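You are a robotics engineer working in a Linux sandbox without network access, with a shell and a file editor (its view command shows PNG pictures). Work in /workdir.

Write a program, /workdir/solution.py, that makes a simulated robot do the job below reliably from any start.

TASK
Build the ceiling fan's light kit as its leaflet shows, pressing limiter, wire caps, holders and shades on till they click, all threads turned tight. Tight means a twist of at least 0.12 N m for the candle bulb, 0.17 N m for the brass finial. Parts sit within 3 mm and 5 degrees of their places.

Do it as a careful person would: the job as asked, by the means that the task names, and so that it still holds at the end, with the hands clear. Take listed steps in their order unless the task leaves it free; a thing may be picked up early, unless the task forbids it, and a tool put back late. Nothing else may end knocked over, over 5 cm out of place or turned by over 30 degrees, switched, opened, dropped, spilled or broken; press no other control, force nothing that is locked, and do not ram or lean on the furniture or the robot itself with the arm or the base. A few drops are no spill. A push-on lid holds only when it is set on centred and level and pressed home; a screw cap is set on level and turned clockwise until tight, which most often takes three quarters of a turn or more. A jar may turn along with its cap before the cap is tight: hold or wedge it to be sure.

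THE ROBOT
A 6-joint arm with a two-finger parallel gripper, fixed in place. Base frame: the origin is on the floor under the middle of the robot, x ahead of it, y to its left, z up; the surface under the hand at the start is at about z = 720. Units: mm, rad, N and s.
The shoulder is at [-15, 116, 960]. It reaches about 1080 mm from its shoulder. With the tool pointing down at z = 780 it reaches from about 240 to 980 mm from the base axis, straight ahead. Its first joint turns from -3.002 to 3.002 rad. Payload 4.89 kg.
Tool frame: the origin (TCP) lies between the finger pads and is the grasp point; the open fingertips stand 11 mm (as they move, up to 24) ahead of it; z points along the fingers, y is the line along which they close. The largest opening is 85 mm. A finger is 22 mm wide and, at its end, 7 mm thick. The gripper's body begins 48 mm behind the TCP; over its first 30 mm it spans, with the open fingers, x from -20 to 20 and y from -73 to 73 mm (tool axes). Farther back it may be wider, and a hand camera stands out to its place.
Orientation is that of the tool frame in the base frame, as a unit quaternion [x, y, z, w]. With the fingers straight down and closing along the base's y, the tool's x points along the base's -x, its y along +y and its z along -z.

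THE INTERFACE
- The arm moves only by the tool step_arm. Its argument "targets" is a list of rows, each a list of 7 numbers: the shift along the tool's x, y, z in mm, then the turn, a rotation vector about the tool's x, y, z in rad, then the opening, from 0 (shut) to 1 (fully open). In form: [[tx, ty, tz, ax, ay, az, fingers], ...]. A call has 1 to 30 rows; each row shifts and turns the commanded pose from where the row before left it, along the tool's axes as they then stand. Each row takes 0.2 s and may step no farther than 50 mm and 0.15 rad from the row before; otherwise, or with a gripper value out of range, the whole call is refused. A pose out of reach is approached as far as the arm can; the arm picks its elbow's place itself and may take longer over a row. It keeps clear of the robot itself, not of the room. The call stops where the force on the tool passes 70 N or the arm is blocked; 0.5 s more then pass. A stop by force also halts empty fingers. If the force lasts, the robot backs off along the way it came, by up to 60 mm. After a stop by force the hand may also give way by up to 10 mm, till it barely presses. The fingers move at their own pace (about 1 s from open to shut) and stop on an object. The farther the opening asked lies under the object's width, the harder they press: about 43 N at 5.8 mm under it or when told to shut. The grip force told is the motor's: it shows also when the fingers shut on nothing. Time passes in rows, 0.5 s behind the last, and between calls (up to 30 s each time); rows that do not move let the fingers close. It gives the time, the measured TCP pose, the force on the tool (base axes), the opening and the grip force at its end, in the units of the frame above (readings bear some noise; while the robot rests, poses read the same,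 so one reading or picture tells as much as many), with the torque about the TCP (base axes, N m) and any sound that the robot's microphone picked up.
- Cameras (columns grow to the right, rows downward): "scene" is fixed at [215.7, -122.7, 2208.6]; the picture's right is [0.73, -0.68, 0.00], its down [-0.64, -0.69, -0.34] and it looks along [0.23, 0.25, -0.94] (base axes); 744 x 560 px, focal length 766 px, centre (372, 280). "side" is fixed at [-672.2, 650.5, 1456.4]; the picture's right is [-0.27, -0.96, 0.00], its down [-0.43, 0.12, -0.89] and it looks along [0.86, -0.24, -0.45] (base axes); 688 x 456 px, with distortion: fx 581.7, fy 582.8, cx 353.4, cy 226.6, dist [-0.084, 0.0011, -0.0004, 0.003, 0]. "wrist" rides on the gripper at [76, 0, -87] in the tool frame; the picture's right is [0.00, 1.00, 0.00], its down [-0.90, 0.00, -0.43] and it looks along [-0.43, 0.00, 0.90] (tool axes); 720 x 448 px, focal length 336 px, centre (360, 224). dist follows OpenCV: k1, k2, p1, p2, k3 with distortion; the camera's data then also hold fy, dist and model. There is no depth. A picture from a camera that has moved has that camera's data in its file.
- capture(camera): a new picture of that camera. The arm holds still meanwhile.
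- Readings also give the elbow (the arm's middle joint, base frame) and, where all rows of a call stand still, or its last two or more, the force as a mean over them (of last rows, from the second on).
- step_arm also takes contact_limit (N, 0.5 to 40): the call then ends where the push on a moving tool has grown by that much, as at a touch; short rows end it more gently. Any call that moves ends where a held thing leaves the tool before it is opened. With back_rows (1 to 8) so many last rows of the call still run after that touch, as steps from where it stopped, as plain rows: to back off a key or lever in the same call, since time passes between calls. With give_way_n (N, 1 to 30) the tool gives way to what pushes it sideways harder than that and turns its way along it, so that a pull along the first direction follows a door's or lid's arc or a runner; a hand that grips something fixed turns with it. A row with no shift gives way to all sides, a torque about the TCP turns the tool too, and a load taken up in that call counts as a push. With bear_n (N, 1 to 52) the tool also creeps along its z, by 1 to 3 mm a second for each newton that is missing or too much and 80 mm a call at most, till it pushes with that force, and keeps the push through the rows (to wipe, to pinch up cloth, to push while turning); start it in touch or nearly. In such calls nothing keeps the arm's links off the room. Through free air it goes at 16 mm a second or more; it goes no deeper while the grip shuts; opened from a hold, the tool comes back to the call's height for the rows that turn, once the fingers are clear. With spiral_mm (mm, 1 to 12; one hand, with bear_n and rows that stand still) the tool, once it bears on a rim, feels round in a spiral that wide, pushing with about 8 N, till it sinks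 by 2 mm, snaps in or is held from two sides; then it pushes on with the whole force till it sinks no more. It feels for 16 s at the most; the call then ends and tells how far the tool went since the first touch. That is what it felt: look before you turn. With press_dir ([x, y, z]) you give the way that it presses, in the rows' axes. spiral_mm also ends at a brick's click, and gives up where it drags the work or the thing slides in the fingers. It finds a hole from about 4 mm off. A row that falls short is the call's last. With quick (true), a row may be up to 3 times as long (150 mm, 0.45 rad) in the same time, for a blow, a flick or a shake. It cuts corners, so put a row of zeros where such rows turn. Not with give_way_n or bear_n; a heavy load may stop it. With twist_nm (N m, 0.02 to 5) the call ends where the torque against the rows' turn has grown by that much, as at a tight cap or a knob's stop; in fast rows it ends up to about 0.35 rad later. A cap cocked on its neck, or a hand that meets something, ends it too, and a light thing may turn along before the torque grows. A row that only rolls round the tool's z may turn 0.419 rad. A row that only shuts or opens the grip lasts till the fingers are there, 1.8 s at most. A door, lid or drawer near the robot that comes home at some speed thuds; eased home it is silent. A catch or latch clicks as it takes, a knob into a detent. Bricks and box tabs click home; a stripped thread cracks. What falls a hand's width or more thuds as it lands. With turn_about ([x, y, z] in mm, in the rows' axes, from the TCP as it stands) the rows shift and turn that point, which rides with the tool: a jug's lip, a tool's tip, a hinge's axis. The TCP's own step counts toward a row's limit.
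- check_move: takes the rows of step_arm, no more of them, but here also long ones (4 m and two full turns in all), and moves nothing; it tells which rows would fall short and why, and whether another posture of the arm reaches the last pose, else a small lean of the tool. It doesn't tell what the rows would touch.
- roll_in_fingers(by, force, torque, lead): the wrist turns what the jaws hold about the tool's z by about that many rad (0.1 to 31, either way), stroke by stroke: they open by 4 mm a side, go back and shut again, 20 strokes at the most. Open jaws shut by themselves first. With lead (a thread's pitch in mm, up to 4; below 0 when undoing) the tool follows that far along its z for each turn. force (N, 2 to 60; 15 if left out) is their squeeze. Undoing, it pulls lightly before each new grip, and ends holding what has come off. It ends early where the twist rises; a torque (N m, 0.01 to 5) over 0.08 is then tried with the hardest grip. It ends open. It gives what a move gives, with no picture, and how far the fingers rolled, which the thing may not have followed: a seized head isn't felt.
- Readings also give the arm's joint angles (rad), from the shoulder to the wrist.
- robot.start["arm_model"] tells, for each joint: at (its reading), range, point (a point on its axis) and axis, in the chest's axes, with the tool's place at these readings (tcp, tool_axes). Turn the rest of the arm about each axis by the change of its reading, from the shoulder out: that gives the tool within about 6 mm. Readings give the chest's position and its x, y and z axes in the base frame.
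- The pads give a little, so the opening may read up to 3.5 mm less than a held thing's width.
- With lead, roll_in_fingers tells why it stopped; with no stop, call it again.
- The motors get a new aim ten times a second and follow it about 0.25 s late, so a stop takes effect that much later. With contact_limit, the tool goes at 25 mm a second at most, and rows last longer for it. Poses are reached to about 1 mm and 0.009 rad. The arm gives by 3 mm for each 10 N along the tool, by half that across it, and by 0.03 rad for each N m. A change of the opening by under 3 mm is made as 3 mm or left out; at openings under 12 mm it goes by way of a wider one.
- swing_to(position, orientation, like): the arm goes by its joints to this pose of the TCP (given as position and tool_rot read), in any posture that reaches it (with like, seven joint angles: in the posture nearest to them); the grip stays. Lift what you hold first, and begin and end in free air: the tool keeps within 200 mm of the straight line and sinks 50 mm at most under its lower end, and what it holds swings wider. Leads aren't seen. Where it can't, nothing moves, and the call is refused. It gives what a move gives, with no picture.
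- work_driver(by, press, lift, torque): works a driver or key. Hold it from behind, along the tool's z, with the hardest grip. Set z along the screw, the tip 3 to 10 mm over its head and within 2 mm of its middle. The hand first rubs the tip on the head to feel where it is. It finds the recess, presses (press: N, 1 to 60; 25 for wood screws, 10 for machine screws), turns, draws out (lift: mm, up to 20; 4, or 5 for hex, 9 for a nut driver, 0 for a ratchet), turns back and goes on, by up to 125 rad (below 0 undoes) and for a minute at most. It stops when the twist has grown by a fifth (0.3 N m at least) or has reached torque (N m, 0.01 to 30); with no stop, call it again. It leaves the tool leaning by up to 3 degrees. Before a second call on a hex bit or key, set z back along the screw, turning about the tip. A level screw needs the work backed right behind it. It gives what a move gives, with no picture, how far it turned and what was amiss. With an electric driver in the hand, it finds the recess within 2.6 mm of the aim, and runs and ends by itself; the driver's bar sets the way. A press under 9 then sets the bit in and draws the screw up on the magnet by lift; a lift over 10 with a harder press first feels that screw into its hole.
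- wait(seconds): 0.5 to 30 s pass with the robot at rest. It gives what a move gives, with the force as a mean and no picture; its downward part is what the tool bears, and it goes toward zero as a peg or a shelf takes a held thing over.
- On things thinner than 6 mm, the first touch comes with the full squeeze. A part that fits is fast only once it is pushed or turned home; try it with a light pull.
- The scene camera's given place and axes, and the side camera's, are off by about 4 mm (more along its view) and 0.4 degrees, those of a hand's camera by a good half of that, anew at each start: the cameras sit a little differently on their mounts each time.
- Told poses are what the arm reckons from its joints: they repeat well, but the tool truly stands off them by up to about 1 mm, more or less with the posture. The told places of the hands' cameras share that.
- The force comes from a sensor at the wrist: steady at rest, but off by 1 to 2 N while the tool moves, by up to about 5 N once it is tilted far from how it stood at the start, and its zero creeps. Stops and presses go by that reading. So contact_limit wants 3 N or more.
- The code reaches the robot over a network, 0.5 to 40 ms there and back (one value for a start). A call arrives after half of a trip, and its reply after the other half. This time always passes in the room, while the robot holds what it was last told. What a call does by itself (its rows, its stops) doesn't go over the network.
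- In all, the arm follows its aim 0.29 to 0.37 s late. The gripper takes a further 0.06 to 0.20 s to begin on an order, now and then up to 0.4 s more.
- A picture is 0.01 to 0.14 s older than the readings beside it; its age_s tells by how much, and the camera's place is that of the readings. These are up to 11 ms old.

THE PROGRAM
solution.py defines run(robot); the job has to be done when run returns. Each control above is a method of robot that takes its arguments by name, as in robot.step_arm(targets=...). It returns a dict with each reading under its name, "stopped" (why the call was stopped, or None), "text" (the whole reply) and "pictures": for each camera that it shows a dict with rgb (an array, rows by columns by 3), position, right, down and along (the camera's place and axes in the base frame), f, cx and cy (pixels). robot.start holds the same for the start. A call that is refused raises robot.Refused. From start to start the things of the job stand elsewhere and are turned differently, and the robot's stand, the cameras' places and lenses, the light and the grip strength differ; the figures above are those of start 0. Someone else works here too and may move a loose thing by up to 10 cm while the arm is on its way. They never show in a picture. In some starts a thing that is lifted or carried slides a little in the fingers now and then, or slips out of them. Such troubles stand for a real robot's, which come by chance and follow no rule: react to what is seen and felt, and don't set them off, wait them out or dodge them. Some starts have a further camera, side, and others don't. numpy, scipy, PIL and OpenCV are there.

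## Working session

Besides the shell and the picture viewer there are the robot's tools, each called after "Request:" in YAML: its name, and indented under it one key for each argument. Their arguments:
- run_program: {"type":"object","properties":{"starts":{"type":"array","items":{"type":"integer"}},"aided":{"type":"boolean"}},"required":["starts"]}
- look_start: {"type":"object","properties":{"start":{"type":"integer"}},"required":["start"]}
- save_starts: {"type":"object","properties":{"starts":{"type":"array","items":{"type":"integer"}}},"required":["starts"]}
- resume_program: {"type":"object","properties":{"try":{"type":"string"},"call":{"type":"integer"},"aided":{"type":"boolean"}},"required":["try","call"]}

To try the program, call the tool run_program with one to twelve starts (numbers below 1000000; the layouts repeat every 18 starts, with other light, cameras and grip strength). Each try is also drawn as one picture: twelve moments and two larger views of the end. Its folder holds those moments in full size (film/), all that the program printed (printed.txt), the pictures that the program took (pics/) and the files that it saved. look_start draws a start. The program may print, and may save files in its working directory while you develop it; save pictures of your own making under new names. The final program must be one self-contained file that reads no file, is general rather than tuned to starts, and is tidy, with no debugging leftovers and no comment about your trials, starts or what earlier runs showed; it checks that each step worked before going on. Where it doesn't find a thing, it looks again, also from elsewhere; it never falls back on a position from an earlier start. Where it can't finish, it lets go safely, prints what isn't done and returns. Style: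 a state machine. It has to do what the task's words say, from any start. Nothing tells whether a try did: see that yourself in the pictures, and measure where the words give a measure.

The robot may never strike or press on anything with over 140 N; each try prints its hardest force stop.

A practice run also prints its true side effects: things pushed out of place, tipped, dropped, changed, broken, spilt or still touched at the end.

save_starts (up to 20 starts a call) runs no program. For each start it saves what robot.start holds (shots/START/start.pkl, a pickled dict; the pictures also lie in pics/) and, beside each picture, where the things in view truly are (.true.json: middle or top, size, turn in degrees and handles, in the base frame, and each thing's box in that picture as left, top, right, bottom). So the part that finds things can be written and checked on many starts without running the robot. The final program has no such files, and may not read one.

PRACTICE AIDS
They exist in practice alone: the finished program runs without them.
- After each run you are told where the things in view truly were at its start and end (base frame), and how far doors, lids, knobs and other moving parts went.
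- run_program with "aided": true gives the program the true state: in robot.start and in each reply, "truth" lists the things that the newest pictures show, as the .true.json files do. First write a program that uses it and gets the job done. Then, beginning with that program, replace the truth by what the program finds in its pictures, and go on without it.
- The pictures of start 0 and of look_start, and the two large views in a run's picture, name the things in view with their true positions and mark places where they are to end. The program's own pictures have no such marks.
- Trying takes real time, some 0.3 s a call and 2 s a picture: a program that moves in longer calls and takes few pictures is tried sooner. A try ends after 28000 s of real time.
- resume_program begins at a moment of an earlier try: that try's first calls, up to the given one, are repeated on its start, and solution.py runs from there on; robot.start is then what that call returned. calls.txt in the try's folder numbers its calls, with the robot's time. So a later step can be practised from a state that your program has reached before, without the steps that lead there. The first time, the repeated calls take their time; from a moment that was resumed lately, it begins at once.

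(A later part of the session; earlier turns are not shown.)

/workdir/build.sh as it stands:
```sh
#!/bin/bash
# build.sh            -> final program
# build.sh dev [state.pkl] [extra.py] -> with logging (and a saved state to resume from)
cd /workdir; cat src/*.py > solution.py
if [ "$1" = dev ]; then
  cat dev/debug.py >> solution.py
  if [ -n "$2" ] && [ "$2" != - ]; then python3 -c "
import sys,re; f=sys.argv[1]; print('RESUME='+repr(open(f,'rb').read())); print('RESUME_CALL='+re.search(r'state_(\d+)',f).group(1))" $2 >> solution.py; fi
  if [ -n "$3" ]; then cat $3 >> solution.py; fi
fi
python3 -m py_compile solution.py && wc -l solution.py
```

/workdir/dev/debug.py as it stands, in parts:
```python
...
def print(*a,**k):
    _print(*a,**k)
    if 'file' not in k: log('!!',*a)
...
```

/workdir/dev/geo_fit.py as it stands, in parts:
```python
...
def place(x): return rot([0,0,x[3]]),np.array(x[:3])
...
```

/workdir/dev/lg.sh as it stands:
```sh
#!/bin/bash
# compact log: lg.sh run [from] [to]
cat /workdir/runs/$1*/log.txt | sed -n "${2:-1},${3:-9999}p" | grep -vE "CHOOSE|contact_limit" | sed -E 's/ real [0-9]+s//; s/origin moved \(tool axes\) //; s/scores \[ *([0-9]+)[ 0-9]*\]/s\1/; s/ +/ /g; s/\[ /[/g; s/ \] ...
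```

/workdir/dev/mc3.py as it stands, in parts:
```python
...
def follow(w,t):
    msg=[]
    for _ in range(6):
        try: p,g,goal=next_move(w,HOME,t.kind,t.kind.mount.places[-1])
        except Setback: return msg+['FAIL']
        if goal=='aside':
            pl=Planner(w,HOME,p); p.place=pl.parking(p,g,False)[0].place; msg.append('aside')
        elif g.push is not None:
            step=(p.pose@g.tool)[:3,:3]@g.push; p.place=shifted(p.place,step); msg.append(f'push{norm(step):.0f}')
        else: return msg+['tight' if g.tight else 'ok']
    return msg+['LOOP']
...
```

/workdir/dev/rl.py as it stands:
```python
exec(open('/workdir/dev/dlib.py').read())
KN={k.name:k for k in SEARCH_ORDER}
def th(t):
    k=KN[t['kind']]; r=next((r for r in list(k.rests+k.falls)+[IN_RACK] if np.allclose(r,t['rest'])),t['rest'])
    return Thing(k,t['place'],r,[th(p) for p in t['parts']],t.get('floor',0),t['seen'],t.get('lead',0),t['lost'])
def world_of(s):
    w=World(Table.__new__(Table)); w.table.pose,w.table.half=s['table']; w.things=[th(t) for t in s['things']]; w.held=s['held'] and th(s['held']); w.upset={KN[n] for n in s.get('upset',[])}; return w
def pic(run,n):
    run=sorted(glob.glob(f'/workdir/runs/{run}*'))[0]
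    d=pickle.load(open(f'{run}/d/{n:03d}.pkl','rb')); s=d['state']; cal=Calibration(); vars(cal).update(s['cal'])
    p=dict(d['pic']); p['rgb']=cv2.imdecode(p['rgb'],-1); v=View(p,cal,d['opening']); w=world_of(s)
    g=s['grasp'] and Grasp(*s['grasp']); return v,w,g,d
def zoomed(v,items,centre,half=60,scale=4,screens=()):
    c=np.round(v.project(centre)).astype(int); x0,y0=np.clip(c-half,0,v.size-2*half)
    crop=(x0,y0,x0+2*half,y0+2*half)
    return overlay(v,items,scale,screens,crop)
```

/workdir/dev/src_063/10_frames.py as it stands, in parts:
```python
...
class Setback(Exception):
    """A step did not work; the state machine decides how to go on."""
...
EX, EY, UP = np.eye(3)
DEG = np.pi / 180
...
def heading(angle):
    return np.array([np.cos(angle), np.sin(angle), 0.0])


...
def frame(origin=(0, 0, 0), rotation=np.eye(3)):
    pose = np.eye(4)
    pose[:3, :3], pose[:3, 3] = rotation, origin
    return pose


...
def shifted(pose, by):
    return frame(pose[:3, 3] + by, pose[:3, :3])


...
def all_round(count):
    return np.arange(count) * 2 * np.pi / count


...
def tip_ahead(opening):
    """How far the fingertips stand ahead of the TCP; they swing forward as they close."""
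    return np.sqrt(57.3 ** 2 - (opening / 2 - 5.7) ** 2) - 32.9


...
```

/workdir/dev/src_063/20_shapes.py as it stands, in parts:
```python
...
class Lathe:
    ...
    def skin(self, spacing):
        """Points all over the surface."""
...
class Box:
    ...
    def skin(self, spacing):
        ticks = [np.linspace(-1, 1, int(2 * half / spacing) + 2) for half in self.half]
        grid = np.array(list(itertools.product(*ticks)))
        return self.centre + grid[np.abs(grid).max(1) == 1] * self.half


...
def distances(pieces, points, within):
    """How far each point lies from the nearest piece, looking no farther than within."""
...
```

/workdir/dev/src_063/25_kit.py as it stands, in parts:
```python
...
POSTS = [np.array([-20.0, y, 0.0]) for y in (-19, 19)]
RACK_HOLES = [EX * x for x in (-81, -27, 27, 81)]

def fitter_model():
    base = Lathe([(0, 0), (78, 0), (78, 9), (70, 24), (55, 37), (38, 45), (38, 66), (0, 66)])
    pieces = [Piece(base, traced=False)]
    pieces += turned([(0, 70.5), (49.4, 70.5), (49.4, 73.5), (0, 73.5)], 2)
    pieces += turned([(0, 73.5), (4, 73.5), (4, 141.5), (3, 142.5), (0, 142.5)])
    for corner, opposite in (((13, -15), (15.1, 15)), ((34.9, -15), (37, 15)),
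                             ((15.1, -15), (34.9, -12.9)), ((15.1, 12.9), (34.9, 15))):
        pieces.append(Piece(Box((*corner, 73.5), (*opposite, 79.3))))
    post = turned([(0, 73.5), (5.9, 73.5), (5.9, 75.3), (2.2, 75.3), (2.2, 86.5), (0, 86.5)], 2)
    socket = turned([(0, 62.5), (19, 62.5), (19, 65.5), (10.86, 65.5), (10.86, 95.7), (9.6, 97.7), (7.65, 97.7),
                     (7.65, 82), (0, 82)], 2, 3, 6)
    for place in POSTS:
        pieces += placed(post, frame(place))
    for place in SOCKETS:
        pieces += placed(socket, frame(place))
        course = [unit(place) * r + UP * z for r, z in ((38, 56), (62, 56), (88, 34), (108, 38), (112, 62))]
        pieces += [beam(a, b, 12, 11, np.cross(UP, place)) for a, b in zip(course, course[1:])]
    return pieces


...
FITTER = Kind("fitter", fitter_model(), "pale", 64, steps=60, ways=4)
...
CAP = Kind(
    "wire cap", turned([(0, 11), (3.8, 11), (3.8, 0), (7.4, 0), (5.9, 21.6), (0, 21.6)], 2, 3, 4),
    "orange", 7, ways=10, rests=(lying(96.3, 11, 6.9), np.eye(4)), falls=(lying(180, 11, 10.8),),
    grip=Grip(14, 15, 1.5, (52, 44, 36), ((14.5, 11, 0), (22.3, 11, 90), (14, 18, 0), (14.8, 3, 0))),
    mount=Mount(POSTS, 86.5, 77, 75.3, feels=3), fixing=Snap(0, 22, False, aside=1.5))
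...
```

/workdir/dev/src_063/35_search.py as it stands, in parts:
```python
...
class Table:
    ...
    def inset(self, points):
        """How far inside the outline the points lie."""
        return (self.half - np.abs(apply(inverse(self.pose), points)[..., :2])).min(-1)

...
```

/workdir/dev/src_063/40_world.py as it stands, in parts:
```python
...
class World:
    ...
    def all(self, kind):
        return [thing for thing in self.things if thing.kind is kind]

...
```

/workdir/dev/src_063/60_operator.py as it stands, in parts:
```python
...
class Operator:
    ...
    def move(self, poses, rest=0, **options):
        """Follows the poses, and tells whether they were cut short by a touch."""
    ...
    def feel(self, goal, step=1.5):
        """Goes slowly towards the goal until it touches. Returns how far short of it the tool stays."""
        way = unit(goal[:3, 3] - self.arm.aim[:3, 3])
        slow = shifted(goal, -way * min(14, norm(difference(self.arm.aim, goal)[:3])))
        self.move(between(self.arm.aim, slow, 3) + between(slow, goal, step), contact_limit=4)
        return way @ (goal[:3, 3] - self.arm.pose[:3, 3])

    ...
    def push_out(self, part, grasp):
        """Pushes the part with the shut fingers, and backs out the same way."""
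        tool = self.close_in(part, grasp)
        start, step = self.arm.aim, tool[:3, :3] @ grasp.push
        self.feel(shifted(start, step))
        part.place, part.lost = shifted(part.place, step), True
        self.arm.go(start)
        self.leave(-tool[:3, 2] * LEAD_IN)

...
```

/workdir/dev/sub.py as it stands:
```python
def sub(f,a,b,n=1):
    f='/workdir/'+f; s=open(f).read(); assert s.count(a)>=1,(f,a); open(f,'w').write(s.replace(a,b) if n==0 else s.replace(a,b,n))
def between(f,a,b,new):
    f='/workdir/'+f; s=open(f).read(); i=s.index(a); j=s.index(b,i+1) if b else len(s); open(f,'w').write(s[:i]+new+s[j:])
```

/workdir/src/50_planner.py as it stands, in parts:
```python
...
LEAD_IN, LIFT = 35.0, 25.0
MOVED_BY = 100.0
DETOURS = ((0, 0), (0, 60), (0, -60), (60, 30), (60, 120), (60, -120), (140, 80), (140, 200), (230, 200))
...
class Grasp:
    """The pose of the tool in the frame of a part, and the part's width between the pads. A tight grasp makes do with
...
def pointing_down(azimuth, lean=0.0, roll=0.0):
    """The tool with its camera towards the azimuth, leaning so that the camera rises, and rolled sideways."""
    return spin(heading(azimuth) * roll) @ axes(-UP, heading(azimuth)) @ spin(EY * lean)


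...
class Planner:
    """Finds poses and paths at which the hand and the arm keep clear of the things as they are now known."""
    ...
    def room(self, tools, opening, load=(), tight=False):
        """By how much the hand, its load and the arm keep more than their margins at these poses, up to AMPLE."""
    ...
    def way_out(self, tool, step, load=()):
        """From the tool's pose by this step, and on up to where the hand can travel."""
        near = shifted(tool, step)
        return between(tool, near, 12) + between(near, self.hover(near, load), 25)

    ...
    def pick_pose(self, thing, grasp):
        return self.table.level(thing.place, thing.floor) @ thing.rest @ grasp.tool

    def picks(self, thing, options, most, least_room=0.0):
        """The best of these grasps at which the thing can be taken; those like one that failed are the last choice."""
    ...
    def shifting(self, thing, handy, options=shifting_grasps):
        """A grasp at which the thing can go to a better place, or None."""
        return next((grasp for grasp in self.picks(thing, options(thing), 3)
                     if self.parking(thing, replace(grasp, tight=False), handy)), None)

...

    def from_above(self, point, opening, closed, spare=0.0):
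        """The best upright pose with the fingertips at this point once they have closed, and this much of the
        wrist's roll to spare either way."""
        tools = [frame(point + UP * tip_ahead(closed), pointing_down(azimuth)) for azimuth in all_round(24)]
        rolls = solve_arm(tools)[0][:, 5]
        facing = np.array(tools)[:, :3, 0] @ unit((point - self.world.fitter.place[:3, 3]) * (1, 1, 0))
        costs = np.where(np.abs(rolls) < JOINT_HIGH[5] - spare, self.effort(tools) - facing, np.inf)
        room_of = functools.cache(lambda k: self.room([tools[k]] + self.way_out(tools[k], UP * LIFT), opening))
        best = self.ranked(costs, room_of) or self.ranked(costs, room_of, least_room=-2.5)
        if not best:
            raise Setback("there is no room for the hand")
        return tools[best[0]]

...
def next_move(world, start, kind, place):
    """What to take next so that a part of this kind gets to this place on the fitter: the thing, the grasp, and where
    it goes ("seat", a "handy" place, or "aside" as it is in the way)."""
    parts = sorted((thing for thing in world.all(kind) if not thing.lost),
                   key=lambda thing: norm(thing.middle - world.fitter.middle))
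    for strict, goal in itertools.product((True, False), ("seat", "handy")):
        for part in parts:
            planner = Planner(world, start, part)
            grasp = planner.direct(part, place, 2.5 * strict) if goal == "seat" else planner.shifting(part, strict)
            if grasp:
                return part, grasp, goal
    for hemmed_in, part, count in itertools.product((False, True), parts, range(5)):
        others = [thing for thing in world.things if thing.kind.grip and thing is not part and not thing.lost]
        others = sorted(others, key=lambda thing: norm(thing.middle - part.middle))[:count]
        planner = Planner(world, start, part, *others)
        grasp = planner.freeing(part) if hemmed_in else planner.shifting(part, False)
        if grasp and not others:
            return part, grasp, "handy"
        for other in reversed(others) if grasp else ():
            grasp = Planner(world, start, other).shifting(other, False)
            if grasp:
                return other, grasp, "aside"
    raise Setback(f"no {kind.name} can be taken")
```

```bash
cd /workdir && python3 - <<'E'
exec(open('dev/sub.py').read())
f='src/50_planner.py'
sub(f,'MOVED_BY = 100.0','MOVED_BY, SHOVE = 100.0, 32.0')
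sub(f,'''    def from_above(''','''    def shoving(self, thing):
        """A push on the fitter's foot that takes it off a thing which lies under it, or None."""
        fitter = self.world.fitter
        rest = Planner(self.world, self.start, fitter)
        for options, turn, lean in itertools.product((shifting_grasps, tight_grasps), all_round(16), (10, 35)):
            rotation, step = pointing_down(turn, lean * DEG), fitter.place[:3, :3] @ heading(turn) * SHOVE
            edge = UP * 3 - heading(turn) * (FOOT_RADIUS + 28)
            grasp = Grasp(frame(edge - rotation @ (-11, 0, tip_ahead(0)), rotation), 0,
                          push=heading(turn) @ rotation * (SHOVE + 8))
            tool, outline = self.pick_pose(fitter, grasp), skin(fitter.pieces, 8) + step
            if self.room(self.way_out(tool, -tool[:3, 2] * LEAD_IN), 0) >= 0 and rest.picks(fitter, [grasp], 1) \\
                    and distances(rest.pieces, outline, 4).min() >= 4 \\
                    and self.table.inset(fitter.middle + step) > FOOT_RADIUS \\
                    and self.shifting(replace(thing, place=shifted(thing.place, -step)), False, options):
                return grasp
        return None

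    def from_above(''')
sub(f,'''    raise Setback(f"no {kind''','''    for part in parts:
        grasp = not part.floor and Planner(world, start, part).shoving(part)
        if grasp:
            return world.fitter, grasp, "aside"
    raise Setback(f"no {kind''')
sub('src/25_kit.py','RACK_HOLES =','FOOT_RADIUS = 78.0\nRACK_HOLES =')
sub('src/25_kit.py','(78, 0), (78, 9)','(FOOT_RADIUS, 0), (FOOT_RADIUS, 9)')
sub('src/60_operator.py','self.feel(shifted(start, step))','self.move(between(start, shifted(start, step), 2), contact_limit=20 if part.kind is FITTER else 4)')
sub('dev/mc3.py',"if goal=='aside':","if goal=='aside' and g.push is None:")
sub('dev/mc3.py',"f'push{norm","f'push{p.kind.name[0]}{norm")
E
(python3 dev/mc3.py 33 119 > /tmp/a.txt 2>&1 &); cat > dev/t73.py <<'E'
__name__='x'
exec(open('/workdir/dev/mc3.py').read())
v,w,g,d=pic('064_start500009',15); cap=w.all(CAP)[0]
t0=time.time(); print(follow(w,cap),time.time()-t0)
E
python3 dev/t73.py; sleep 20; cat /tmp/a.txt;  ./build.sh dev runs/062_start500009/state_173.pkl dev/one.py
```

```text
['pushf40', 'ok'] 21.982093572616577
2456 solution.py
```

Request:
resume_program:
  try: "062_start500009"
  call: 173

```text
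start 500009: the program ran to its end; ended at 524 s after 129 calls; force stops 0; side effects: none; picture: runs/065_start500009/film.png
truly, at the start (base frame, mm): fan light fitter middle [548.0, 281.0, 791.0], turned 57.0 degrees; hub cover middle [809.0, 106.0, 747.0], turned -51.0 degrees; shade holder middle [378.0, 155.0, 730.0], turned -54.0 degrees; candle bulb middle [410.0, 72.0, 738.0], turned -133.0 degrees; glass shade middle [205.0, 598.0, 768.0], turned -128.0 degrees; shade holder middle [528.0, 10.0, 730.0], turned -72.0 degrees; candle bulb middle [732.0, 201.0, 738.0], turned 42.0 degrees; glass shade middle [363.0, 536.0, 768.0], turned 113.0 degrees; shade holder middle [597.0, -73.0, 730.0], turned 114.0 degrees; candle bulb middle [687.0, -142.0, 738.0], turned 63.0 degrees; glass shade middle [300.0, 322.0, 768.0], turned -42.0 degrees; shade holder middle [871.0, -48.0, 730.0], turned -129.0 degrees; candle bulb middle [754.0, -215.0, 738.0], turned -174.0 degrees; glass shade middle [179.0, 415.0, 768.0], turned -111.0 degrees; wire cap middle [415.0, 451.0, 727.0], turned 131.0 degrees; wire cap middle [438.0, 402.0, 727.0], turned -71.0 degrees
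truly, at the end (base frame, mm): fan light fitter middle [530.0, 254.0, 791.0], turned 58.0 degrees; hub cover middle [809.0, 106.0, 747.0], turned -51.0 degrees; shade holder middle [378.0, 155.0, 730.0], turned -54.0 degrees; candle bulb middle [410.0, 72.0, 738.0], turned -133.0 degrees; glass shade middle [205.0, 598.0, 768.0], turned -128.0 degrees; shade holder middle [528.0, 10.0, 730.0], turned -72.0 degrees; candle bulb middle [732.0, 201.0, 738.0], turned 42.0 degrees; glass shade middle [363.0, 536.0, 768.0], turned 113.0 degrees; shade holder middle [597.0, -73.0, 730.0], turned 114.0 degrees; candle bulb middle [687.0, -142.0, 738.0], turned 63.0 degrees; glass shade middle [300.0, 322.0, 768.0], turned -42.0 degrees; shade holder middle [871.0, -48.0, 730.0], turned -129.0 degrees; candle bulb middle [754.0, -215.0, 738.0], turned -174.0 degrees; glass shade middle [179.0, 415.0, 768.0], turned -111.0 degrees; wire cap middle [535.0, 227.0, 807.0], turned -83.0 degrees; wire cap middle [503.0, 247.0, 807.0], turned -42.0 degrees
wire cap: the fingers did not close on the wire cap
dev stop
```

```bash
cd /workdir && cat /tmp/a.txt; W=150 dev/lg.sh 065_start500009 | grep -vE "FETCH|SEARCH|CARRY|PARK" | head -30
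```

```text
33 L 31 wire cap r 98 off arm 12 side 137 aside pushw12 pushf40 ok 46s
119 L 14 limiter r 92 off arm -20 side 47 pushf40 ok 38s
c173 p0 plan wire cap [534.1 383.5 727.3] handy tilt 96 w 0 lean 45
c176 p1 saw wire cap [-2. -2.1 0. 0 0 -174.1] score 0.62 n21 
c176 p1 plan fitter [548.2 282.2 791.4] aside tilt 0 w 0 lean 10
c179 p2 saw fitter [0.5 0.2 0.2 0. -0.2 0.] score 0.70 n617 
c183 p3 saw fitter [0.2 0.3 -0.1 0 0 0.] score 0.68 n797 
c186 p3 feel short -0.1 F [-0.2, 0.3, 0.0]
c195 p4 other fitter moved [526.9 249.1 791.4] [530.6 253.8 791.8] score 0.68 n797
c195 p4 other wire cap LOST [531.8 381.2 727.3] [531.8 381.2 727.3] score 0.20 n28
c219 p12 other wire cap moved [531.8 381.2 727.3] [531.1 381.7 727.3] score 0.20 n28
c219 p12 plan wire cap [531.1 380.5 727.3] handy tilt 96 w 14 lean 27
c222 p13 saw wire cap [0.3 -0.1 0.1 0. 0 2.5] score 0.60 n44 
c226 p14 saw wire cap [0.4 0.7 0.2 0. -0.1 0.5] score 0.67 n76 
c229 p14 feel short -0.4 F [0.6, -0.1, -0.5]
c231 p14 !! wire cap: the fingers did not close on the wire cap
c231 p14 RECOVER wire cap
c233 p14 plan wire cap [531.7 381.1 727.6] handy tilt 96 w 14 lean 14
c236 p15 saw wire cap [4.3 -13.9 -0.2 -0.1 0.1 4.] score 0.24 n38 
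c236 p15 plan wire cap [536. 367.2 727.4] handy tilt 96 w 14 lean 27
c239 p16 saw wire cap [0 0. 0. 0.1 0 1.8] score 0.71 n44 
c243 p17 saw wire cap [-0.1 -0.1 0.3 0.1 -0.1 -0.2] score 0.70 n76 
c246 p17 feel short 0.8 F [0.0, -0.3, -0.4]
c252 p17 in hand: [-0.1 0.2 -0.1 -0.2 0. 0.3] still 0.48 slid 0.48 61 
c255 p18 feel short 2.0 F [-0.4, 0.0, 1.8]
c258 p18 plan wire cap [504.2 474.8 727.3] seat tilt 96 w 14 lean 44
c260 p19 saw wire cap [0.1 0. 0.1 0. 0 -0.1] score 0.69 n34 
c264 p20 saw wire cap [0.2 0.3 0.3 0. 0 0.4] score 0.58 n59 
c267 p20 feel short 0.6 F [0.1, 0.2, -0.6]
c275 p20 in hand: [0.1 0 0.1 0. 0. 0.] still 0.98 slid 0.99 11 
c275 p21 saw fitter [-0.6 0.1 0.3 0.1 0. 0.6] score 0.58 n927 
c278 p21 INSERT wire cap
```

```bash
cd /workdir; for s in 6 11 13; do echo == $s; W=130 dev/lg.sh 055_start$s | sed -n '/holder: the part slipped/,$p' | grep -E "holder" | grep -vE "FETCH|SEARCH|CARRY|PARK|RECOVER|INSERT|CHECK" | tail -9; done; cat dev/slip.py
```

```text
== 6
c892 p175 other holder LOST [605.3 57.1 749.9] [605.3 57.1 749.9] score 0.29 n119
c932 p181 other holder moved [605.3 57.1 749.9] [606.5 55.8 750.1] score 0.29 n119
c971 p187 other holder LOST [606.5 55.8 750.1] [606.5 55.8 750.1] score 0.40 n114
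c1015 p193 other holder moved [606.5 55.8 750.1] [605.8 55.7 750.1] score 0.40 n114
c1049 p199 other holder LOST [606.8 57.5 749.9] [606.8 57.5 749.9] score 0.32 n176
c1063 p201 other holder moved [771.8 123.9 750.1] [767.7 128.8 750.] score 0.48 n79
c1076 p204 other holder moved [606.8 57.5 749.9] [606.4 56. 750.1] score 0.32 n176
c1135 p214 other holder LOST [768.8 130.5 750.] [768.8 130.5 750.] score 0.34 n99
c1166 p219 other holder moved [768.8 130.5 750.] [766.9 130. 750.1] score 0.34 n99
== 11
c661 p178 GIVE UP (skipping) holder
c664 p179 other holder moved [763.4 86. 750.4] [759.8 89.7 750.4] score 0.33 n198
c664 p179 other holder moved [846.2 172.6 750.4] [846.1 172.5 750.3] score 0.41 n163
c703 p184 other holder LOST [846.1 172.5 750.3] [846.1 172.5 750.3] score 0.31 n102
c725 p187 other holder moved [846.1 172.5 750.3] [846.9 172.7 750.4] score 0.31 n102
c1072 p234 other holder LOST [845.8 171.9 750.4] [845.8 171.9 750.4] score 0.34 n80
c1075 p235 other holder moved [845.8 171.9 750.4] [846.5 172.6 750.4] score 0.34 n80
c1160 p249 other holder LOST [125.4 696. 731.] [125.4 696. 731.] score 0.32 n110
c1163 p250 other holder moved [125.4 696. 731.] [125.6 695.8 730.9] score 0.32 n110
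== 13
c532 p123 plan holder [863.8 -160.2 729.] handy tilt 180 w 58 lean 49
c535 p124 saw holder [-0.1 0 0.3 -0.1 0.1 5.] score 0.65 n299 
c538 p125 saw holder [0. -0.7 1. 0.3 0. 5.8] score 0.68 n340 
c540 p125 plan holder [863.8 -161. 730.3] seat tilt 0 w 58 lean 0
c543 p126 saw holder [0.1 -0.1 -0.9 0.2 0.1 1.4] score 0.70 n199 
c543 p126 GIVE UP (skipping) holder
c566 p131 other holder LOST [863.9 -161.1 729.4] [863.9 -161.1 729.4] score 0.36 n108
c616 p137 other holder moved [863.9 -161.1 729.4] [861.9 -160.4 731.3] score 0.36 n108
c827 p166 other holder moved [505. 710.4 750.6] [504.1 702.8 750.4] score 0.34 n77
LIMIT=9000; MAXSET=99
TN['limiter']='wattage limiter'
_follow=Arm.follow
def _slip_follow(arm,poses,rest=0,**o):
    j=CUR['job']; poses=list(poses)
    rng=CUR.setdefault('rng',np.random.default_rng(int(arm.robot.start['pictures']['wrist']['rgb'].sum())))
    if j and j.world.held and j.world.held.kind in DROPS and len(poses)>3 and o.get('contact_limit')!=4 and getattr(j.seat,'drops',0)<PER_SEAT and rng.random()<CHANCE:
        j.seat.drops=getattr(j.seat,'drops',0)+1; k=rng.integers(1,len(poses)-1); real=arm.robot
        class R:
            n=0
            def check_move(s,**kw): return real.check_move(**kw)
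            def step_arm(s,targets,**kw):
                for row in targets:
                    if k<=s.n<k+3: row[6]=min((j.grasp.width+5)/85,1)
                    s.n+=1
                return real.step_arm(targets=targets,**kw)
        P=poses[k]@inverse(j.grasp.tool); log('   DROP',j.world.held.kind.name,'foot',P[:3,3]-UP*720,'from seat',round(norm((P[:3,3]-apply(j.world.fitter.place,j.seat.place))[:2])))
        arm.robot=R()
        try: return _follow(arm,poses,rest+9,**o)
        finally: arm.robot=real
    return _follow(arm,poses,rest,**o)
Arm.follow=_slip_follow
_sv=Job.survey
def _survey(j):
    r=_sv(j); j.seats=[s for s in j.seats if s.kind in KEEP]; return r
Job.survey=_survey
wrap(Job,'fell_on_seat',after=lambda j,r,b,*a:r and log('   FELL ON SEAT',j.seat.part.place[2,3],norm(j.seat.slant)/DEG))
wrap(Job,'choose',after=lambda j,r,b:r.__name__=='fetch' and (j.grasp.tight or j.part.floor) and log('   TIGHT',j.grasp.push,j.part.floor))

def _skip(j):
    log('GIVE UP (skipping)',j.seat.kind.name)
    if j.world.held: j.goal='aside'; j.park()
    j.seat.done=True; j.seat.setbacks=0; return j.choose
_skip.__name__='give_up'; Job.give_up=_skip
```

```bash
cd /workdir && for s in 6 11; do echo == $s; W=130 dev/lg.sh 055_start$s | grep -E "DROP holder|plan holder|saw holder|GIVE UP" | sed -n '/DROP/,/GIVE/p' | head -17; done; grep -h "DROP holder" runs/0{43,44,55}*/log.txt | wc -l; cat dev/t23.py
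```

```text
== 6
c140 p32 DROP holder foot [607.5 14.7 70.5] from seat 210
c145 p33 plan holder [802.3 45.2 730.4] seat tilt 0 w 58 lean 0
c148 p34 saw holder [-0.2 -0.2 0.4 0.2 -0.2 0.8] score 0.60 n134 
c152 p35 saw holder [1.4 0.3 -2. 0.1 0.2 1.] score 0.68 n220 
c154 p35 plan holder [930.5 -118.9 730.9] seat tilt 0 w 58 lean 0
c157 p36 saw holder [0.7 -0.2 -1.8 0.1 0.1 -0.4] score 0.68 n199 
c157 p36 plan holder [816. -208.1 730.8] seat tilt 0 w 58 lean 0
c160 p37 saw holder [1.3 -0.8 -1.8 0.2 0 -2.9] score 0.71 n204 
c160 p37 plan holder [599.9 16.9 730.8] handy tilt 180 w 58 lean 49
c163 p38 saw holder [0.4 0.2 -0.2 0 0.2 1.7] score 0.75 n111 
c167 p39 saw holder [-0.1 0.1 -1.9 -0.1 -0.1 5.5] score 0.68 n208 
c183 p40 plan holder [618.2 26. 750.1] handy tilt 91 w 58 lean 59
c188 p41 saw holder LOST score 0.34 n129 
c196 p43 plan holder [619.8 20.5 750.1] handy tilt 91 w 58 lean 51
c199 p44 saw holder [-0.2 3.1 0 0.4 -1. 1.7] score 0.43 n185 
c203 p45 saw holder [0 0. -1.4 0. -0.1 0.3] score 0.42 n319 
c219 p46 plan holder [618.2 26. 730.8] seat tilt 0 w 58 lean 0
== 11
c212 p48 DROP holder foot [80.6 542.2 161.6] from seat 679
c219 p49 plan holder [616.7 6.4 729.] handy tilt 180 w 58 lean 49
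c224 p50 saw holder [-0.8 -0.3 2.2 0 0 1.1] score 0.73 n113 
c228 p51 saw holder [0.2 -0.4 -2. 0.1 0. -0.9] score 0.68 n202 
c243 p52 plan holder [743. 107.3 750.4] handy tilt 91 w 58 lean 51
c246 p53 saw holder LOST score 0.25 n190 
c278 p61 plan holder [649.4 -100.4 729.1] handy tilt 180 w 58 lean 57
c282 p62 saw holder [-0.4 -0.9 0. 0.1 -0.5 1.9] score 0.58 n183 
c286 p63 saw holder [-0.2 -0.1 -0.3 0.1 0 -9.4] score 0.56 n212 
c307 p65 plan holder [846.7 172. 750.4] handy tilt 91 w 58 lean 35
c310 p66 saw holder LOST score 0.41 n164 
c313 p67 plan holder [846.2 172.4 750.4] handy tilt 91 w 58 lean 35
c316 p68 saw holder LOST score 0.42 n164 
c319 p69 plan holder [846.2 172.6 750.4] handy tilt 91 w 58 lean 35
c322 p70 saw holder LOST score 0.42 n165 
c325 p71 plan holder [846.7 172.3 750.3] handy tilt 91 w 58 lean 35
c329 p72 saw holder [1.4 -0.7 -1.7 -0.7 -0.7 2.4] score 0.47 n195 
13
exec(open('/workdir/dev/rl.py').read())
run=sys.argv[1]; ims=[]
for n in map(int,sys.argv[3:]):
    v,w,g,d=pic(run,n); k=float(sys.argv[2]); ims.append(cv2.resize(v.rgb[90:400,190:530,::-1],None,fx=k,fy=k,interpolation=cv2.INTER_CUBIC))
tile(ims,3)
```

```bash
cd /workdir && rm -rf dev/src_063 && cp -r src dev/src_066 && ./build.sh dev
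```

```text
2448 solution.py
```

Request:
run_program:
  starts: [76,77,78,79,80,81,82,83]

```text
start 76: the program ran to its end; ended at 1686 s after 843 calls; force stops 0; side effects: none; picture: runs/066_start76/film.png
truly, at the start (base frame, mm): fan light fitter middle [594.0, 244.0, 791.0], turned 129.0 degrees; hub cover middle [827.0, 94.0, 747.0], turned -92.0 degrees; shade holder middle [404.0, 171.0, 730.0], turned 34.0 degrees; candle bulb middle [729.0, 150.0, 738.0], turned -131.0 degrees; glass shade middle [304.0, 634.0, 768.0], turned 1.0 degrees; shade holder middle [615.0, -78.0, 730.0], turned -45.0 degrees; candle bulb middle [534.0, 44.0, 738.0], turned -30.0 degrees; glass shade middle [347.0, 392.0, 768.0], turned -43.0 degrees; shade holder middle [735.0, -200.0, 730.0], turned 105.0 degrees; candle bulb middle [859.0, -254.0, 738.0], turned -38.0 degrees; glass shade middle [249.0, 298.0, 768.0], turned 50.0 degrees; shade holder middle [933.0, -213.0, 730.0], turned -162.0 degrees; candle bulb middle [645.0, -157.0, 738.0], turned 72.0 degrees; glass shade middle [211.0, 460.0, 768.0], turned 150.0 degrees; wire cap middle [435.0, 318.0, 727.0], turned 125.0 degrees; wire cap middle [342.0, 242.0, 727.0], turned -168.0 degrees
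truly, at the end (base frame, mm): fan light fitter middle [598.0, 247.0, 791.0], turned 124.0 degrees; hub cover middle [598.0, 246.0, 821.0], turned -82.0 degrees; shade holder middle [708.0, 226.0, 796.0], turned -46.0 degrees; candle bulb middle [708.0, 226.0, 848.0], turned -122.0 degrees; glass shade middle [488.0, 268.0, 838.0], turned -96.0 degrees; shade holder middle [619.0, 357.0, 796.0], turned 9.0 degrees; candle bulb middle [619.0, 357.0, 848.0], turned -178.0 degrees; glass shade middle [708.0, 226.0, 838.0], turned 121.0 degrees; shade holder middle [577.0, 137.0, 796.0], turned -27.0 degrees; candle bulb middle [488.0, 268.0, 848.0], turned -147.0 degrees; glass shade middle [619.0, 357.0, 838.0], turned 56.0 degrees; shade holder middle [488.0, 268.0, 796.0], turned 148.0 degrees; candle bulb middle [577.0, 137.0, 848.0], turned -107.0 degrees; glass shade middle [577.0, 137.0, 838.0], turned -78.0 degrees; wattage limiter middle [584.0, 268.0, 805.0], turned -55.0 degrees; brass finial middle [598.0, 247.0, 865.0], turned 177.0 degrees
wire cap: it does not go into its seat
The light kit is built.

start 77: the program ran to its end; ended at 1806 s after 840 calls; force stops 0; side effects: none; picture: runs/066_start77/film.png
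truly, at the start (base frame, mm): fan light fitter middle [548.0, 281.0, 791.0], turned 57.0 degrees; hub cover middle [809.0, 106.0, 747.0], turned -51.0 degrees; shade holder middle [378.0, 155.0, 730.0], turned -54.0 degrees; candle bulb middle [410.0, 72.0, 738.0], turned -133.0 degrees; glass shade middle [205.0, 598.0, 768.0], turned -128.0 degrees; shade holder middle [528.0, 10.0, 730.0], turned -72.0 degrees; candle bulb middle [732.0, 201.0, 738.0], turned 42.0 degrees; glass shade middle [363.0, 536.0, 768.0], turned 113.0 degrees; shade holder middle [597.0, -73.0, 730.0], turned 114.0 degrees; candle bulb middle [687.0, -142.0, 738.0], turned 63.0 degrees; glass shade middle [300.0, 322.0, 768.0], turned -42.0 degrees; shade holder middle [871.0, -48.0, 730.0], turned -129.0 degrees; candle bulb middle [754.0, -215.0, 738.0], turned -174.0 degrees; glass shade middle [179.0, 415.0, 768.0], turned -111.0 degrees; wire cap middle [415.0, 451.0, 727.0], turned 131.0 degrees; wire cap middle [438.0, 402.0, 727.0], turned -71.0 degrees
truly, at the end (base frame, mm): fan light fitter middle [548.0, 276.0, 791.0], turned 50.0 degrees; hub cover middle [549.0, 277.0, 821.0], turned -36.0 degrees; shade holder middle [660.0, 287.0, 796.0], turned -153.0 degrees; candle bulb middle [437.0, 266.0, 848.0], turned -84.0 degrees; glass shade middle [437.0, 266.0, 838.0], turned 129.0 degrees; shade holder middle [538.0, 388.0, 796.0], turned -2.0 degrees; candle bulb middle [660.0, 287.0, 848.0], turned -34.0 degrees; glass shade middle [538.0, 388.0, 838.0], turned 123.0 degrees; shade holder middle [559.0, 165.0, 796.0], turned -3.0 degrees; candle bulb middle [538.0, 388.0, 848.0], turned -162.0 degrees; glass shade middle [660.0, 287.0, 838.0], turned 151.0 degrees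; shade holder middle [437.0, 266.0, 796.0], turned 176.0 degrees; candle bulb middle [559.0, 165.0, 848.0], turned -120.0 degrees; glass shade middle [559.0, 165.0, 838.0], turned 37.0 degrees; wire cap middle [521.0, 273.0, 807.0], turned -124.0 degrees; wire cap middle [550.0, 249.0, 807.0], turned -76.0 degrees
The light kit is built.

start 78: the program ran to its end; ended at 1750 s after 890 calls; force stops 0; side effects: none; picture: runs/066_start78/film.png
truly, at the start (base frame, mm): fan light fitter middle [588.0, 208.0, 791.0], turned -48.0 degrees; hub cover middle [885.0, 99.0, 747.0], turned -139.0 degrees; shade holder middle [801.0, 45.0, 730.0], turned 47.0 degrees; candle bulb middle [905.0, -5.0, 738.0], turned 45.0 degrees; glass shade middle [383.0, 520.0, 768.0], turned -53.0 degrees; shade holder middle [607.0, 15.0, 730.0], turned -50.0 degrees; candle bulb middle [811.0, 217.0, 738.0], turned -36.0 degrees; glass shade middle [532.0, 435.0, 768.0], turned 26.0 degrees; shade holder middle [930.0, -119.0, 730.0], turned -156.0 degrees; candle bulb middle [730.0, -93.0, 738.0], turned -29.0 degrees; glass shade middle [366.0, 278.0, 768.0], turned -34.0 degrees; shade holder middle [815.0, -208.0, 730.0], turned 142.0 degrees; candle bulb middle [895.0, -263.0, 738.0], turned 119.0 degrees; glass shade middle [200.0, 409.0, 768.0], turned -44.0 degrees; wire cap middle [698.0, 85.0, 727.0], turned -66.0 degrees; wire cap middle [755.0, 309.0, 727.0], turned 141.0 degrees
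truly, at the end (base frame, mm): fan light fitter middle [589.0, 210.0, 791.0], turned -49.0 degrees; hub cover middle [589.0, 210.0, 821.0], turned -128.0 degrees; shade holder middle [596.0, 322.0, 796.0], turned 86.0 degrees; candle bulb middle [477.0, 217.0, 848.0], turned -109.0 degrees; glass shade middle [582.0, 98.0, 838.0], turned 64.0 degrees; shade holder middle [701.0, 203.0, 796.0], turned -82.0 degrees; candle bulb middle [701.0, 203.0, 848.0], turned -54.0 degrees; glass shade middle [701.0, 203.0, 838.0], turned 177.0 degrees; shade holder middle [582.0, 98.0, 796.0], turned 57.0 degrees; candle bulb middle [582.0, 98.0, 848.0], turned -63.0 degrees; glass shade middle [596.0, 322.0, 838.0], turned -45.0 degrees; shade holder middle [477.0, 217.0, 796.0], turned 107.0 degrees; candle bulb middle [596.0, 322.0, 848.0], turned -175.0 degrees; glass shade middle [477.0, 217.0, 838.0], turned -172.0 degrees; wire cap middle [562.0, 213.0, 807.0], turned -135.0 degrees; wattage limiter middle [606.0, 191.0, 805.0], turned -49.0 degrees
The light kit is built.

start 79: the program ran to its end; ended at 1731 s after 846 calls; force stops 0; side effects: none; picture: runs/066_start79/film.png
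truly, at the start (base frame, mm): fan light fitter middle [507.0, 310.0, 791.0], turned -46.0 degrees; hub cover middle [792.0, 141.0, 747.0], turned -44.0 degrees; shade holder middle [545.0, 114.0, 730.0], turned 140.0 degrees; candle bulb middle [649.0, 437.0, 738.0], turned 44.0 degrees; glass shade middle [226.0, 633.0, 768.0], turned 72.0 degrees; shade holder middle [637.0, 27.0, 730.0], turned 75.0 degrees; candle bulb middle [725.0, 293.0, 738.0], turned 122.0 degrees; glass shade middle [398.0, 483.0, 768.0], turned 40.0 degrees; shade holder middle [866.0, 286.0, 730.0], turned 17.0 degrees; candle bulb middle [820.0, 44.0, 738.0], turned -131.0 degrees; glass shade middle [295.0, 391.0, 768.0], turned 41.0 degrees; shade holder middle [834.0, -55.0, 730.0], turned 55.0 degrees; candle bulb middle [927.0, 111.0, 738.0], turned 76.0 degrees; glass shade middle [165.0, 491.0, 768.0], turned -134.0 degrees; wire cap middle [668.0, 365.0, 727.0], turned 42.0 degrees; wire cap middle [495.0, 545.0, 727.0], turned 123.0 degrees
truly, at the end (base frame, mm): fan light fitter middle [508.0, 309.0, 791.0], turned -48.0 degrees; hub cover middle [508.0, 308.0, 821.0], turned -27.0 degrees; shade holder middle [620.0, 302.0, 796.0], turned -49.0 degrees; candle bulb middle [620.0, 302.0, 848.0], turned -57.0 degrees; glass shade middle [397.0, 315.0, 838.0], turned -14.0 degrees; shade holder middle [515.0, 420.0, 796.0], turned 119.0 degrees; candle bulb middle [515.0, 420.0, 848.0], turned 102.0 degrees; glass shade middle [620.0, 302.0, 838.0], turned -139.0 degrees; shade holder middle [502.0, 197.0, 796.0], turned -52.0 degrees; candle bulb middle [502.0, 197.0, 848.0], turned -78.0 degrees; glass shade middle [515.0, 420.0, 838.0], turned 33.0 degrees; shade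 holder middle [397.0, 315.0, 796.0], turned -21.0 degrees; candle bulb middle [397.0, 315.0, 848.0], turned -50.0 degrees; glass shade middle [502.0, 197.0, 838.0], turned -6.0 degrees; wire cap middle [509.0, 336.0, 807.0], turned 73.0 degrees; wire cap middle [481.0, 311.0, 807.0], turned -180.0 degrees
The light kit is built.

start 80: the program ran to its end; ended at 1792 s after 873 calls; force stops 0; side effects: none; picture: runs/066_start80/film.png
truly, at the start (base frame, mm): fan light fitter middle [590.0, 289.0, 791.0], turned -12.0 degrees; hub cover middle [826.0, 190.0, 747.0], turned -23.0 degrees; shade holder middle [442.0, 157.0, 730.0], turned -15.0 degrees; candle bulb middle [656.0, -22.0, 738.0], turned -53.0 degrees; glass shade middle [281.0, 617.0, 768.0], turned 155.0 degrees; shade holder middle [565.0, 38.0, 730.0], turned 169.0 degrees; candle bulb middle [708.0, 104.0, 738.0], turned -37.0 degrees; glass shade middle [405.0, 459.0, 768.0], turned 79.0 degrees; shade holder middle [704.0, -107.0, 730.0], turned -92.0 degrees; candle bulb middle [920.0, -110.0, 738.0], turned -47.0 degrees; glass shade middle [288.0, 331.0, 768.0], turned -40.0 degrees; shade holder middle [760.0, -190.0, 730.0], turned -11.0 degrees; candle bulb middle [848.0, -61.0, 738.0], turned -136.0 degrees; glass shade middle [151.0, 502.0, 768.0], turned 66.0 degrees; wire cap middle [619.0, -82.0, 727.0], turned 32.0 degrees; wire cap middle [730.0, 150.0, 727.0], turned 73.0 degrees
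truly, at the end (base frame, mm): fan light fitter middle [589.0, 290.0, 791.0], turned -12.0 degrees; hub cover middle [590.0, 290.0, 821.0], turned -6.0 degrees; shade holder middle [683.0, 351.0, 796.0], turned -67.0 degrees; candle bulb middle [683.0, 351.0, 848.0], turned -36.0 degrees; glass shade middle [528.0, 384.0, 838.0], turned 174.0 degrees; shade holder middle [650.0, 196.0, 796.0], turned 174.0 degrees; candle bulb middle [528.0, 384.0, 848.0], turned 94.0 degrees; glass shade middle [683.0, 351.0, 838.0], turned -26.0 degrees; shade holder middle [528.0, 384.0, 796.0], turned -34.0 degrees; candle bulb middle [495.0, 229.0, 848.0], turned -119.0 degrees; glass shade middle [650.0, 196.0, 838.0], turned -94.0 degrees; shade holder middle [495.0, 229.0, 796.0], turned 148.0 degrees; candle bulb middle [650.0, 196.0, 848.0], turned -108.0 degrees; glass shade middle [495.0, 229.0, 838.0], turned 91.0 degrees; wire cap middle [574.0, 313.0, 807.0], turned -163.0 degrees; wire cap middle [566.0, 276.0, 807.0], turned -140.0 degrees
wire cap: the part slipped out of the fingers
The light kit is built.

start 81: the program ran to its end; ended at 1935 s after 943 calls; force stops 0; side effects: none; picture: runs/066_start81/film.png
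truly, at the start (base frame, mm): fan light fitter middle [629.0, 276.0, 791.0], turned -45.0 degrees; hub cover middle [901.0, 103.0, 747.0], turned -47.0 degrees; shade holder middle [658.0, 92.0, 730.0], turned -45.0 degrees; candle bulb middle [1083.0, -41.0, 738.0], turned -99.0 degrees; glass shade middle [442.0, 621.0, 768.0], turned 37.0 degrees; shade holder middle [737.0, -18.0, 730.0], turned 136.0 degrees; candle bulb middle [944.0, -4.0, 738.0], turned 45.0 degrees; glass shade middle [534.0, 472.0, 768.0], turned -152.0 degrees; shade holder middle [823.0, -104.0, 730.0], turned 169.0 degrees; candle bulb middle [577.0, 124.0, 738.0], turned -18.0 degrees; glass shade middle [415.0, 369.0, 768.0], turned -48.0 degrees; shade holder middle [947.0, -165.0, 730.0], turned 153.0 degrees; candle bulb middle [812.0, 245.0, 738.0], turned 75.0 degrees; glass shade middle [299.0, 515.0, 768.0], turned -61.0 degrees; wire cap middle [706.0, 391.0, 727.0], turned -74.0 degrees; wire cap middle [684.0, 445.0, 727.0], turned 29.0 degrees
truly, at the end (base frame, mm): fan light fitter middle [629.0, 276.0, 791.0], turned -47.0 degrees; hub cover middle [629.0, 276.0, 821.0], turned -31.0 degrees; shade holder middle [741.0, 272.0, 796.0], turned -142.0 degrees; candle bulb middle [517.0, 281.0, 848.0], turned -150.0 degrees; glass shade middle [625.0, 164.0, 838.0], turned 180.0 degrees; shade holder middle [634.0, 388.0, 796.0], turned 174.0 degrees; candle bulb middle [625.0, 164.0, 848.0], turned -47.0 degrees; glass shade middle [741.0, 272.0, 838.0], turned 18.0 degrees; shade holder middle [625.0, 164.0, 796.0], turned 28.0 degrees; candle bulb middle [741.0, 272.0, 848.0], turned -20.0 degrees; glass shade middle [634.0, 388.0, 838.0], turned -55.0 degrees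; shade holder middle [517.0, 281.0, 796.0], turned 118.0 degrees; candle bulb middle [634.0, 388.0, 848.0], turned 57.0 degrees; glass shade middle [517.0, 281.0, 838.0], turned -172.0 degrees; wire cap middle [630.0, 304.0, 807.0], turned 68.0 degrees; wattage limiter middle [646.0, 258.0, 805.0], turned 133.0 degrees
The light kit is built.

start 82: the program ran to its end; ended at 1786 s after 869 calls; force stops 0; side effects: none; picture: runs/066_start82/film.png
truly, at the start (base frame, mm): fan light fitter middle [603.0, 123.0, 791.0], turned -131.0 degrees; hub cover middle [938.0, 25.0, 747.0], turned -48.0 degrees; shade holder middle [646.0, -52.0, 730.0], turned -131.0 degrees; candle bulb middle [922.0, -169.0, 738.0], turned -91.0 degrees; glass shade middle [242.0, 492.0, 768.0], turned -133.0 degrees; shade holder middle [704.0, -121.0, 730.0], turned -38.0 degrees; candle bulb middle [819.0, 175.0, 738.0], turned -171.0 degrees; glass shade middle [576.0, 391.0, 768.0], turned -142.0 degrees; shade holder middle [1000.0, -280.0, 730.0], turned -54.0 degrees; candle bulb middle [852.0, -279.0, 738.0], turned 44.0 degrees; glass shade middle [439.0, 221.0, 768.0], turned -50.0 degrees; shade holder middle [782.0, 72.0, 730.0], turned -90.0 degrees; candle bulb middle [776.0, -202.0, 738.0], turned -90.0 degrees; glass shade middle [318.0, 359.0, 768.0], turned -21.0 degrees; wire cap middle [334.0, 198.0, 727.0], turned -4.0 degrees; wire cap middle [665.0, 303.0, 727.0], turned 86.0 degrees
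truly, at the end (base frame, mm): fan light fitter middle [602.0, 121.0, 791.0], turned -131.0 degrees; hub cover middle [602.0, 121.0, 821.0], turned -40.0 degrees; shade holder middle [714.0, 130.0, 796.0], turned 168.0 degrees; candle bulb middle [610.0, 10.0, 848.0], turned -74.0 degrees; glass shade middle [490.0, 113.0, 838.0], turned 91.0 degrees; shade holder middle [610.0, 10.0, 796.0], turned 137.0 degrees; candle bulb middle [593.0, 233.0, 848.0], turned 53.0 degrees; glass shade middle [593.0, 233.0, 838.0], turned -108.0 degrees; shade holder middle [490.0, 113.0, 796.0], turned -55.0 degrees; candle bulb middle [490.0, 113.0, 848.0], turned -77.0 degrees; glass shade middle [714.0, 130.0, 838.0], turned -133.0 degrees; shade holder middle [593.0, 233.0, 796.0], turned -82.0 degrees; candle bulb middle [714.0, 130.0, 848.0], turned 42.0 degrees; glass shade middle [610.0, 10.0, 838.0], turned 124.0 degrees; wire cap middle [600.0, 149.0, 807.0], turned 61.0 degrees; wire cap middle [629.0, 124.0, 807.0], turned -48.0 degrees
The light kit is built.

start 83: the program ran to its end; ended at 1974 s after 977 calls; force stops 0; side effects: none; picture: runs/066_start83/film.png
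truly, at the start (base frame, mm): fan light fitter middle [559.0, 205.0, 791.0], turned -45.0 degrees; hub cover middle [826.0, 48.0, 747.0], turned -45.0 degrees; shade holder middle [493.0, 23.0, 730.0], turned -54.0 degrees; candle bulb middle [872.0, -96.0, 736.0], turned -7.0 degrees; glass shade middle [279.0, 651.0, 768.0], turned -114.0 degrees; shade holder middle [616.0, 6.0, 730.0], turned -50.0 degrees; candle bulb middle [659.0, 100.0, 736.0], turned 171.0 degrees; glass shade middle [505.0, 494.0, 768.0], turned -73.0 degrees; shade holder middle [649.0, -101.0, 730.0], turned 54.0 degrees; candle bulb middle [972.0, 80.0, 738.0], turned 90.0 degrees; glass shade middle [409.0, 334.0, 768.0], turned -46.0 degrees; shade holder middle [881.0, -191.0, 730.0], turned -64.0 degrees; candle bulb middle [770.0, 211.0, 738.0], turned -138.0 degrees; glass shade middle [245.0, 442.0, 768.0], turned 62.0 degrees; wire cap middle [668.0, 353.0, 727.0], turned -84.0 degrees; wire cap middle [731.0, 268.0, 727.0], turned 97.0 degrees
truly, at the end (base frame, mm): fan light fitter middle [558.0, 207.0, 791.0], turned -47.0 degrees; hub cover middle [559.0, 208.0, 821.0], turned -34.0 degrees; shade holder middle [670.0, 204.0, 796.0], turned 74.0 degrees; candle bulb middle [670.0, 204.0, 848.0], turned 43.0 degrees; glass shade middle [447.0, 210.0, 838.0], turned 117.0 degrees; shade holder middle [561.0, 319.0, 796.0], turned 152.0 degrees; candle bulb middle [561.0, 319.0, 848.0], turned 103.0 degrees; glass shade middle [561.0, 319.0, 838.0], turned -61.0 degrees; shade holder middle [555.0, 95.0, 796.0], turned -120.0 degrees; candle bulb middle [447.0, 210.0, 848.0], turned -105.0 degrees; glass shade middle [670.0, 204.0, 838.0], turned -136.0 degrees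; shade holder middle [447.0, 210.0, 796.0], turned -113.0 degrees; candle bulb middle [555.0, 95.0, 848.0], turned -146.0 degrees; glass shade middle [555.0, 95.0, 838.0], turned -175.0 degrees; wire cap middle [558.0, 235.0, 807.0], turned 33.0 degrees; wire cap middle [531.0, 209.0, 807.0], turned 75.0 degrees
wire cap: the part slipped out of the fingers
The light kit is built.
```

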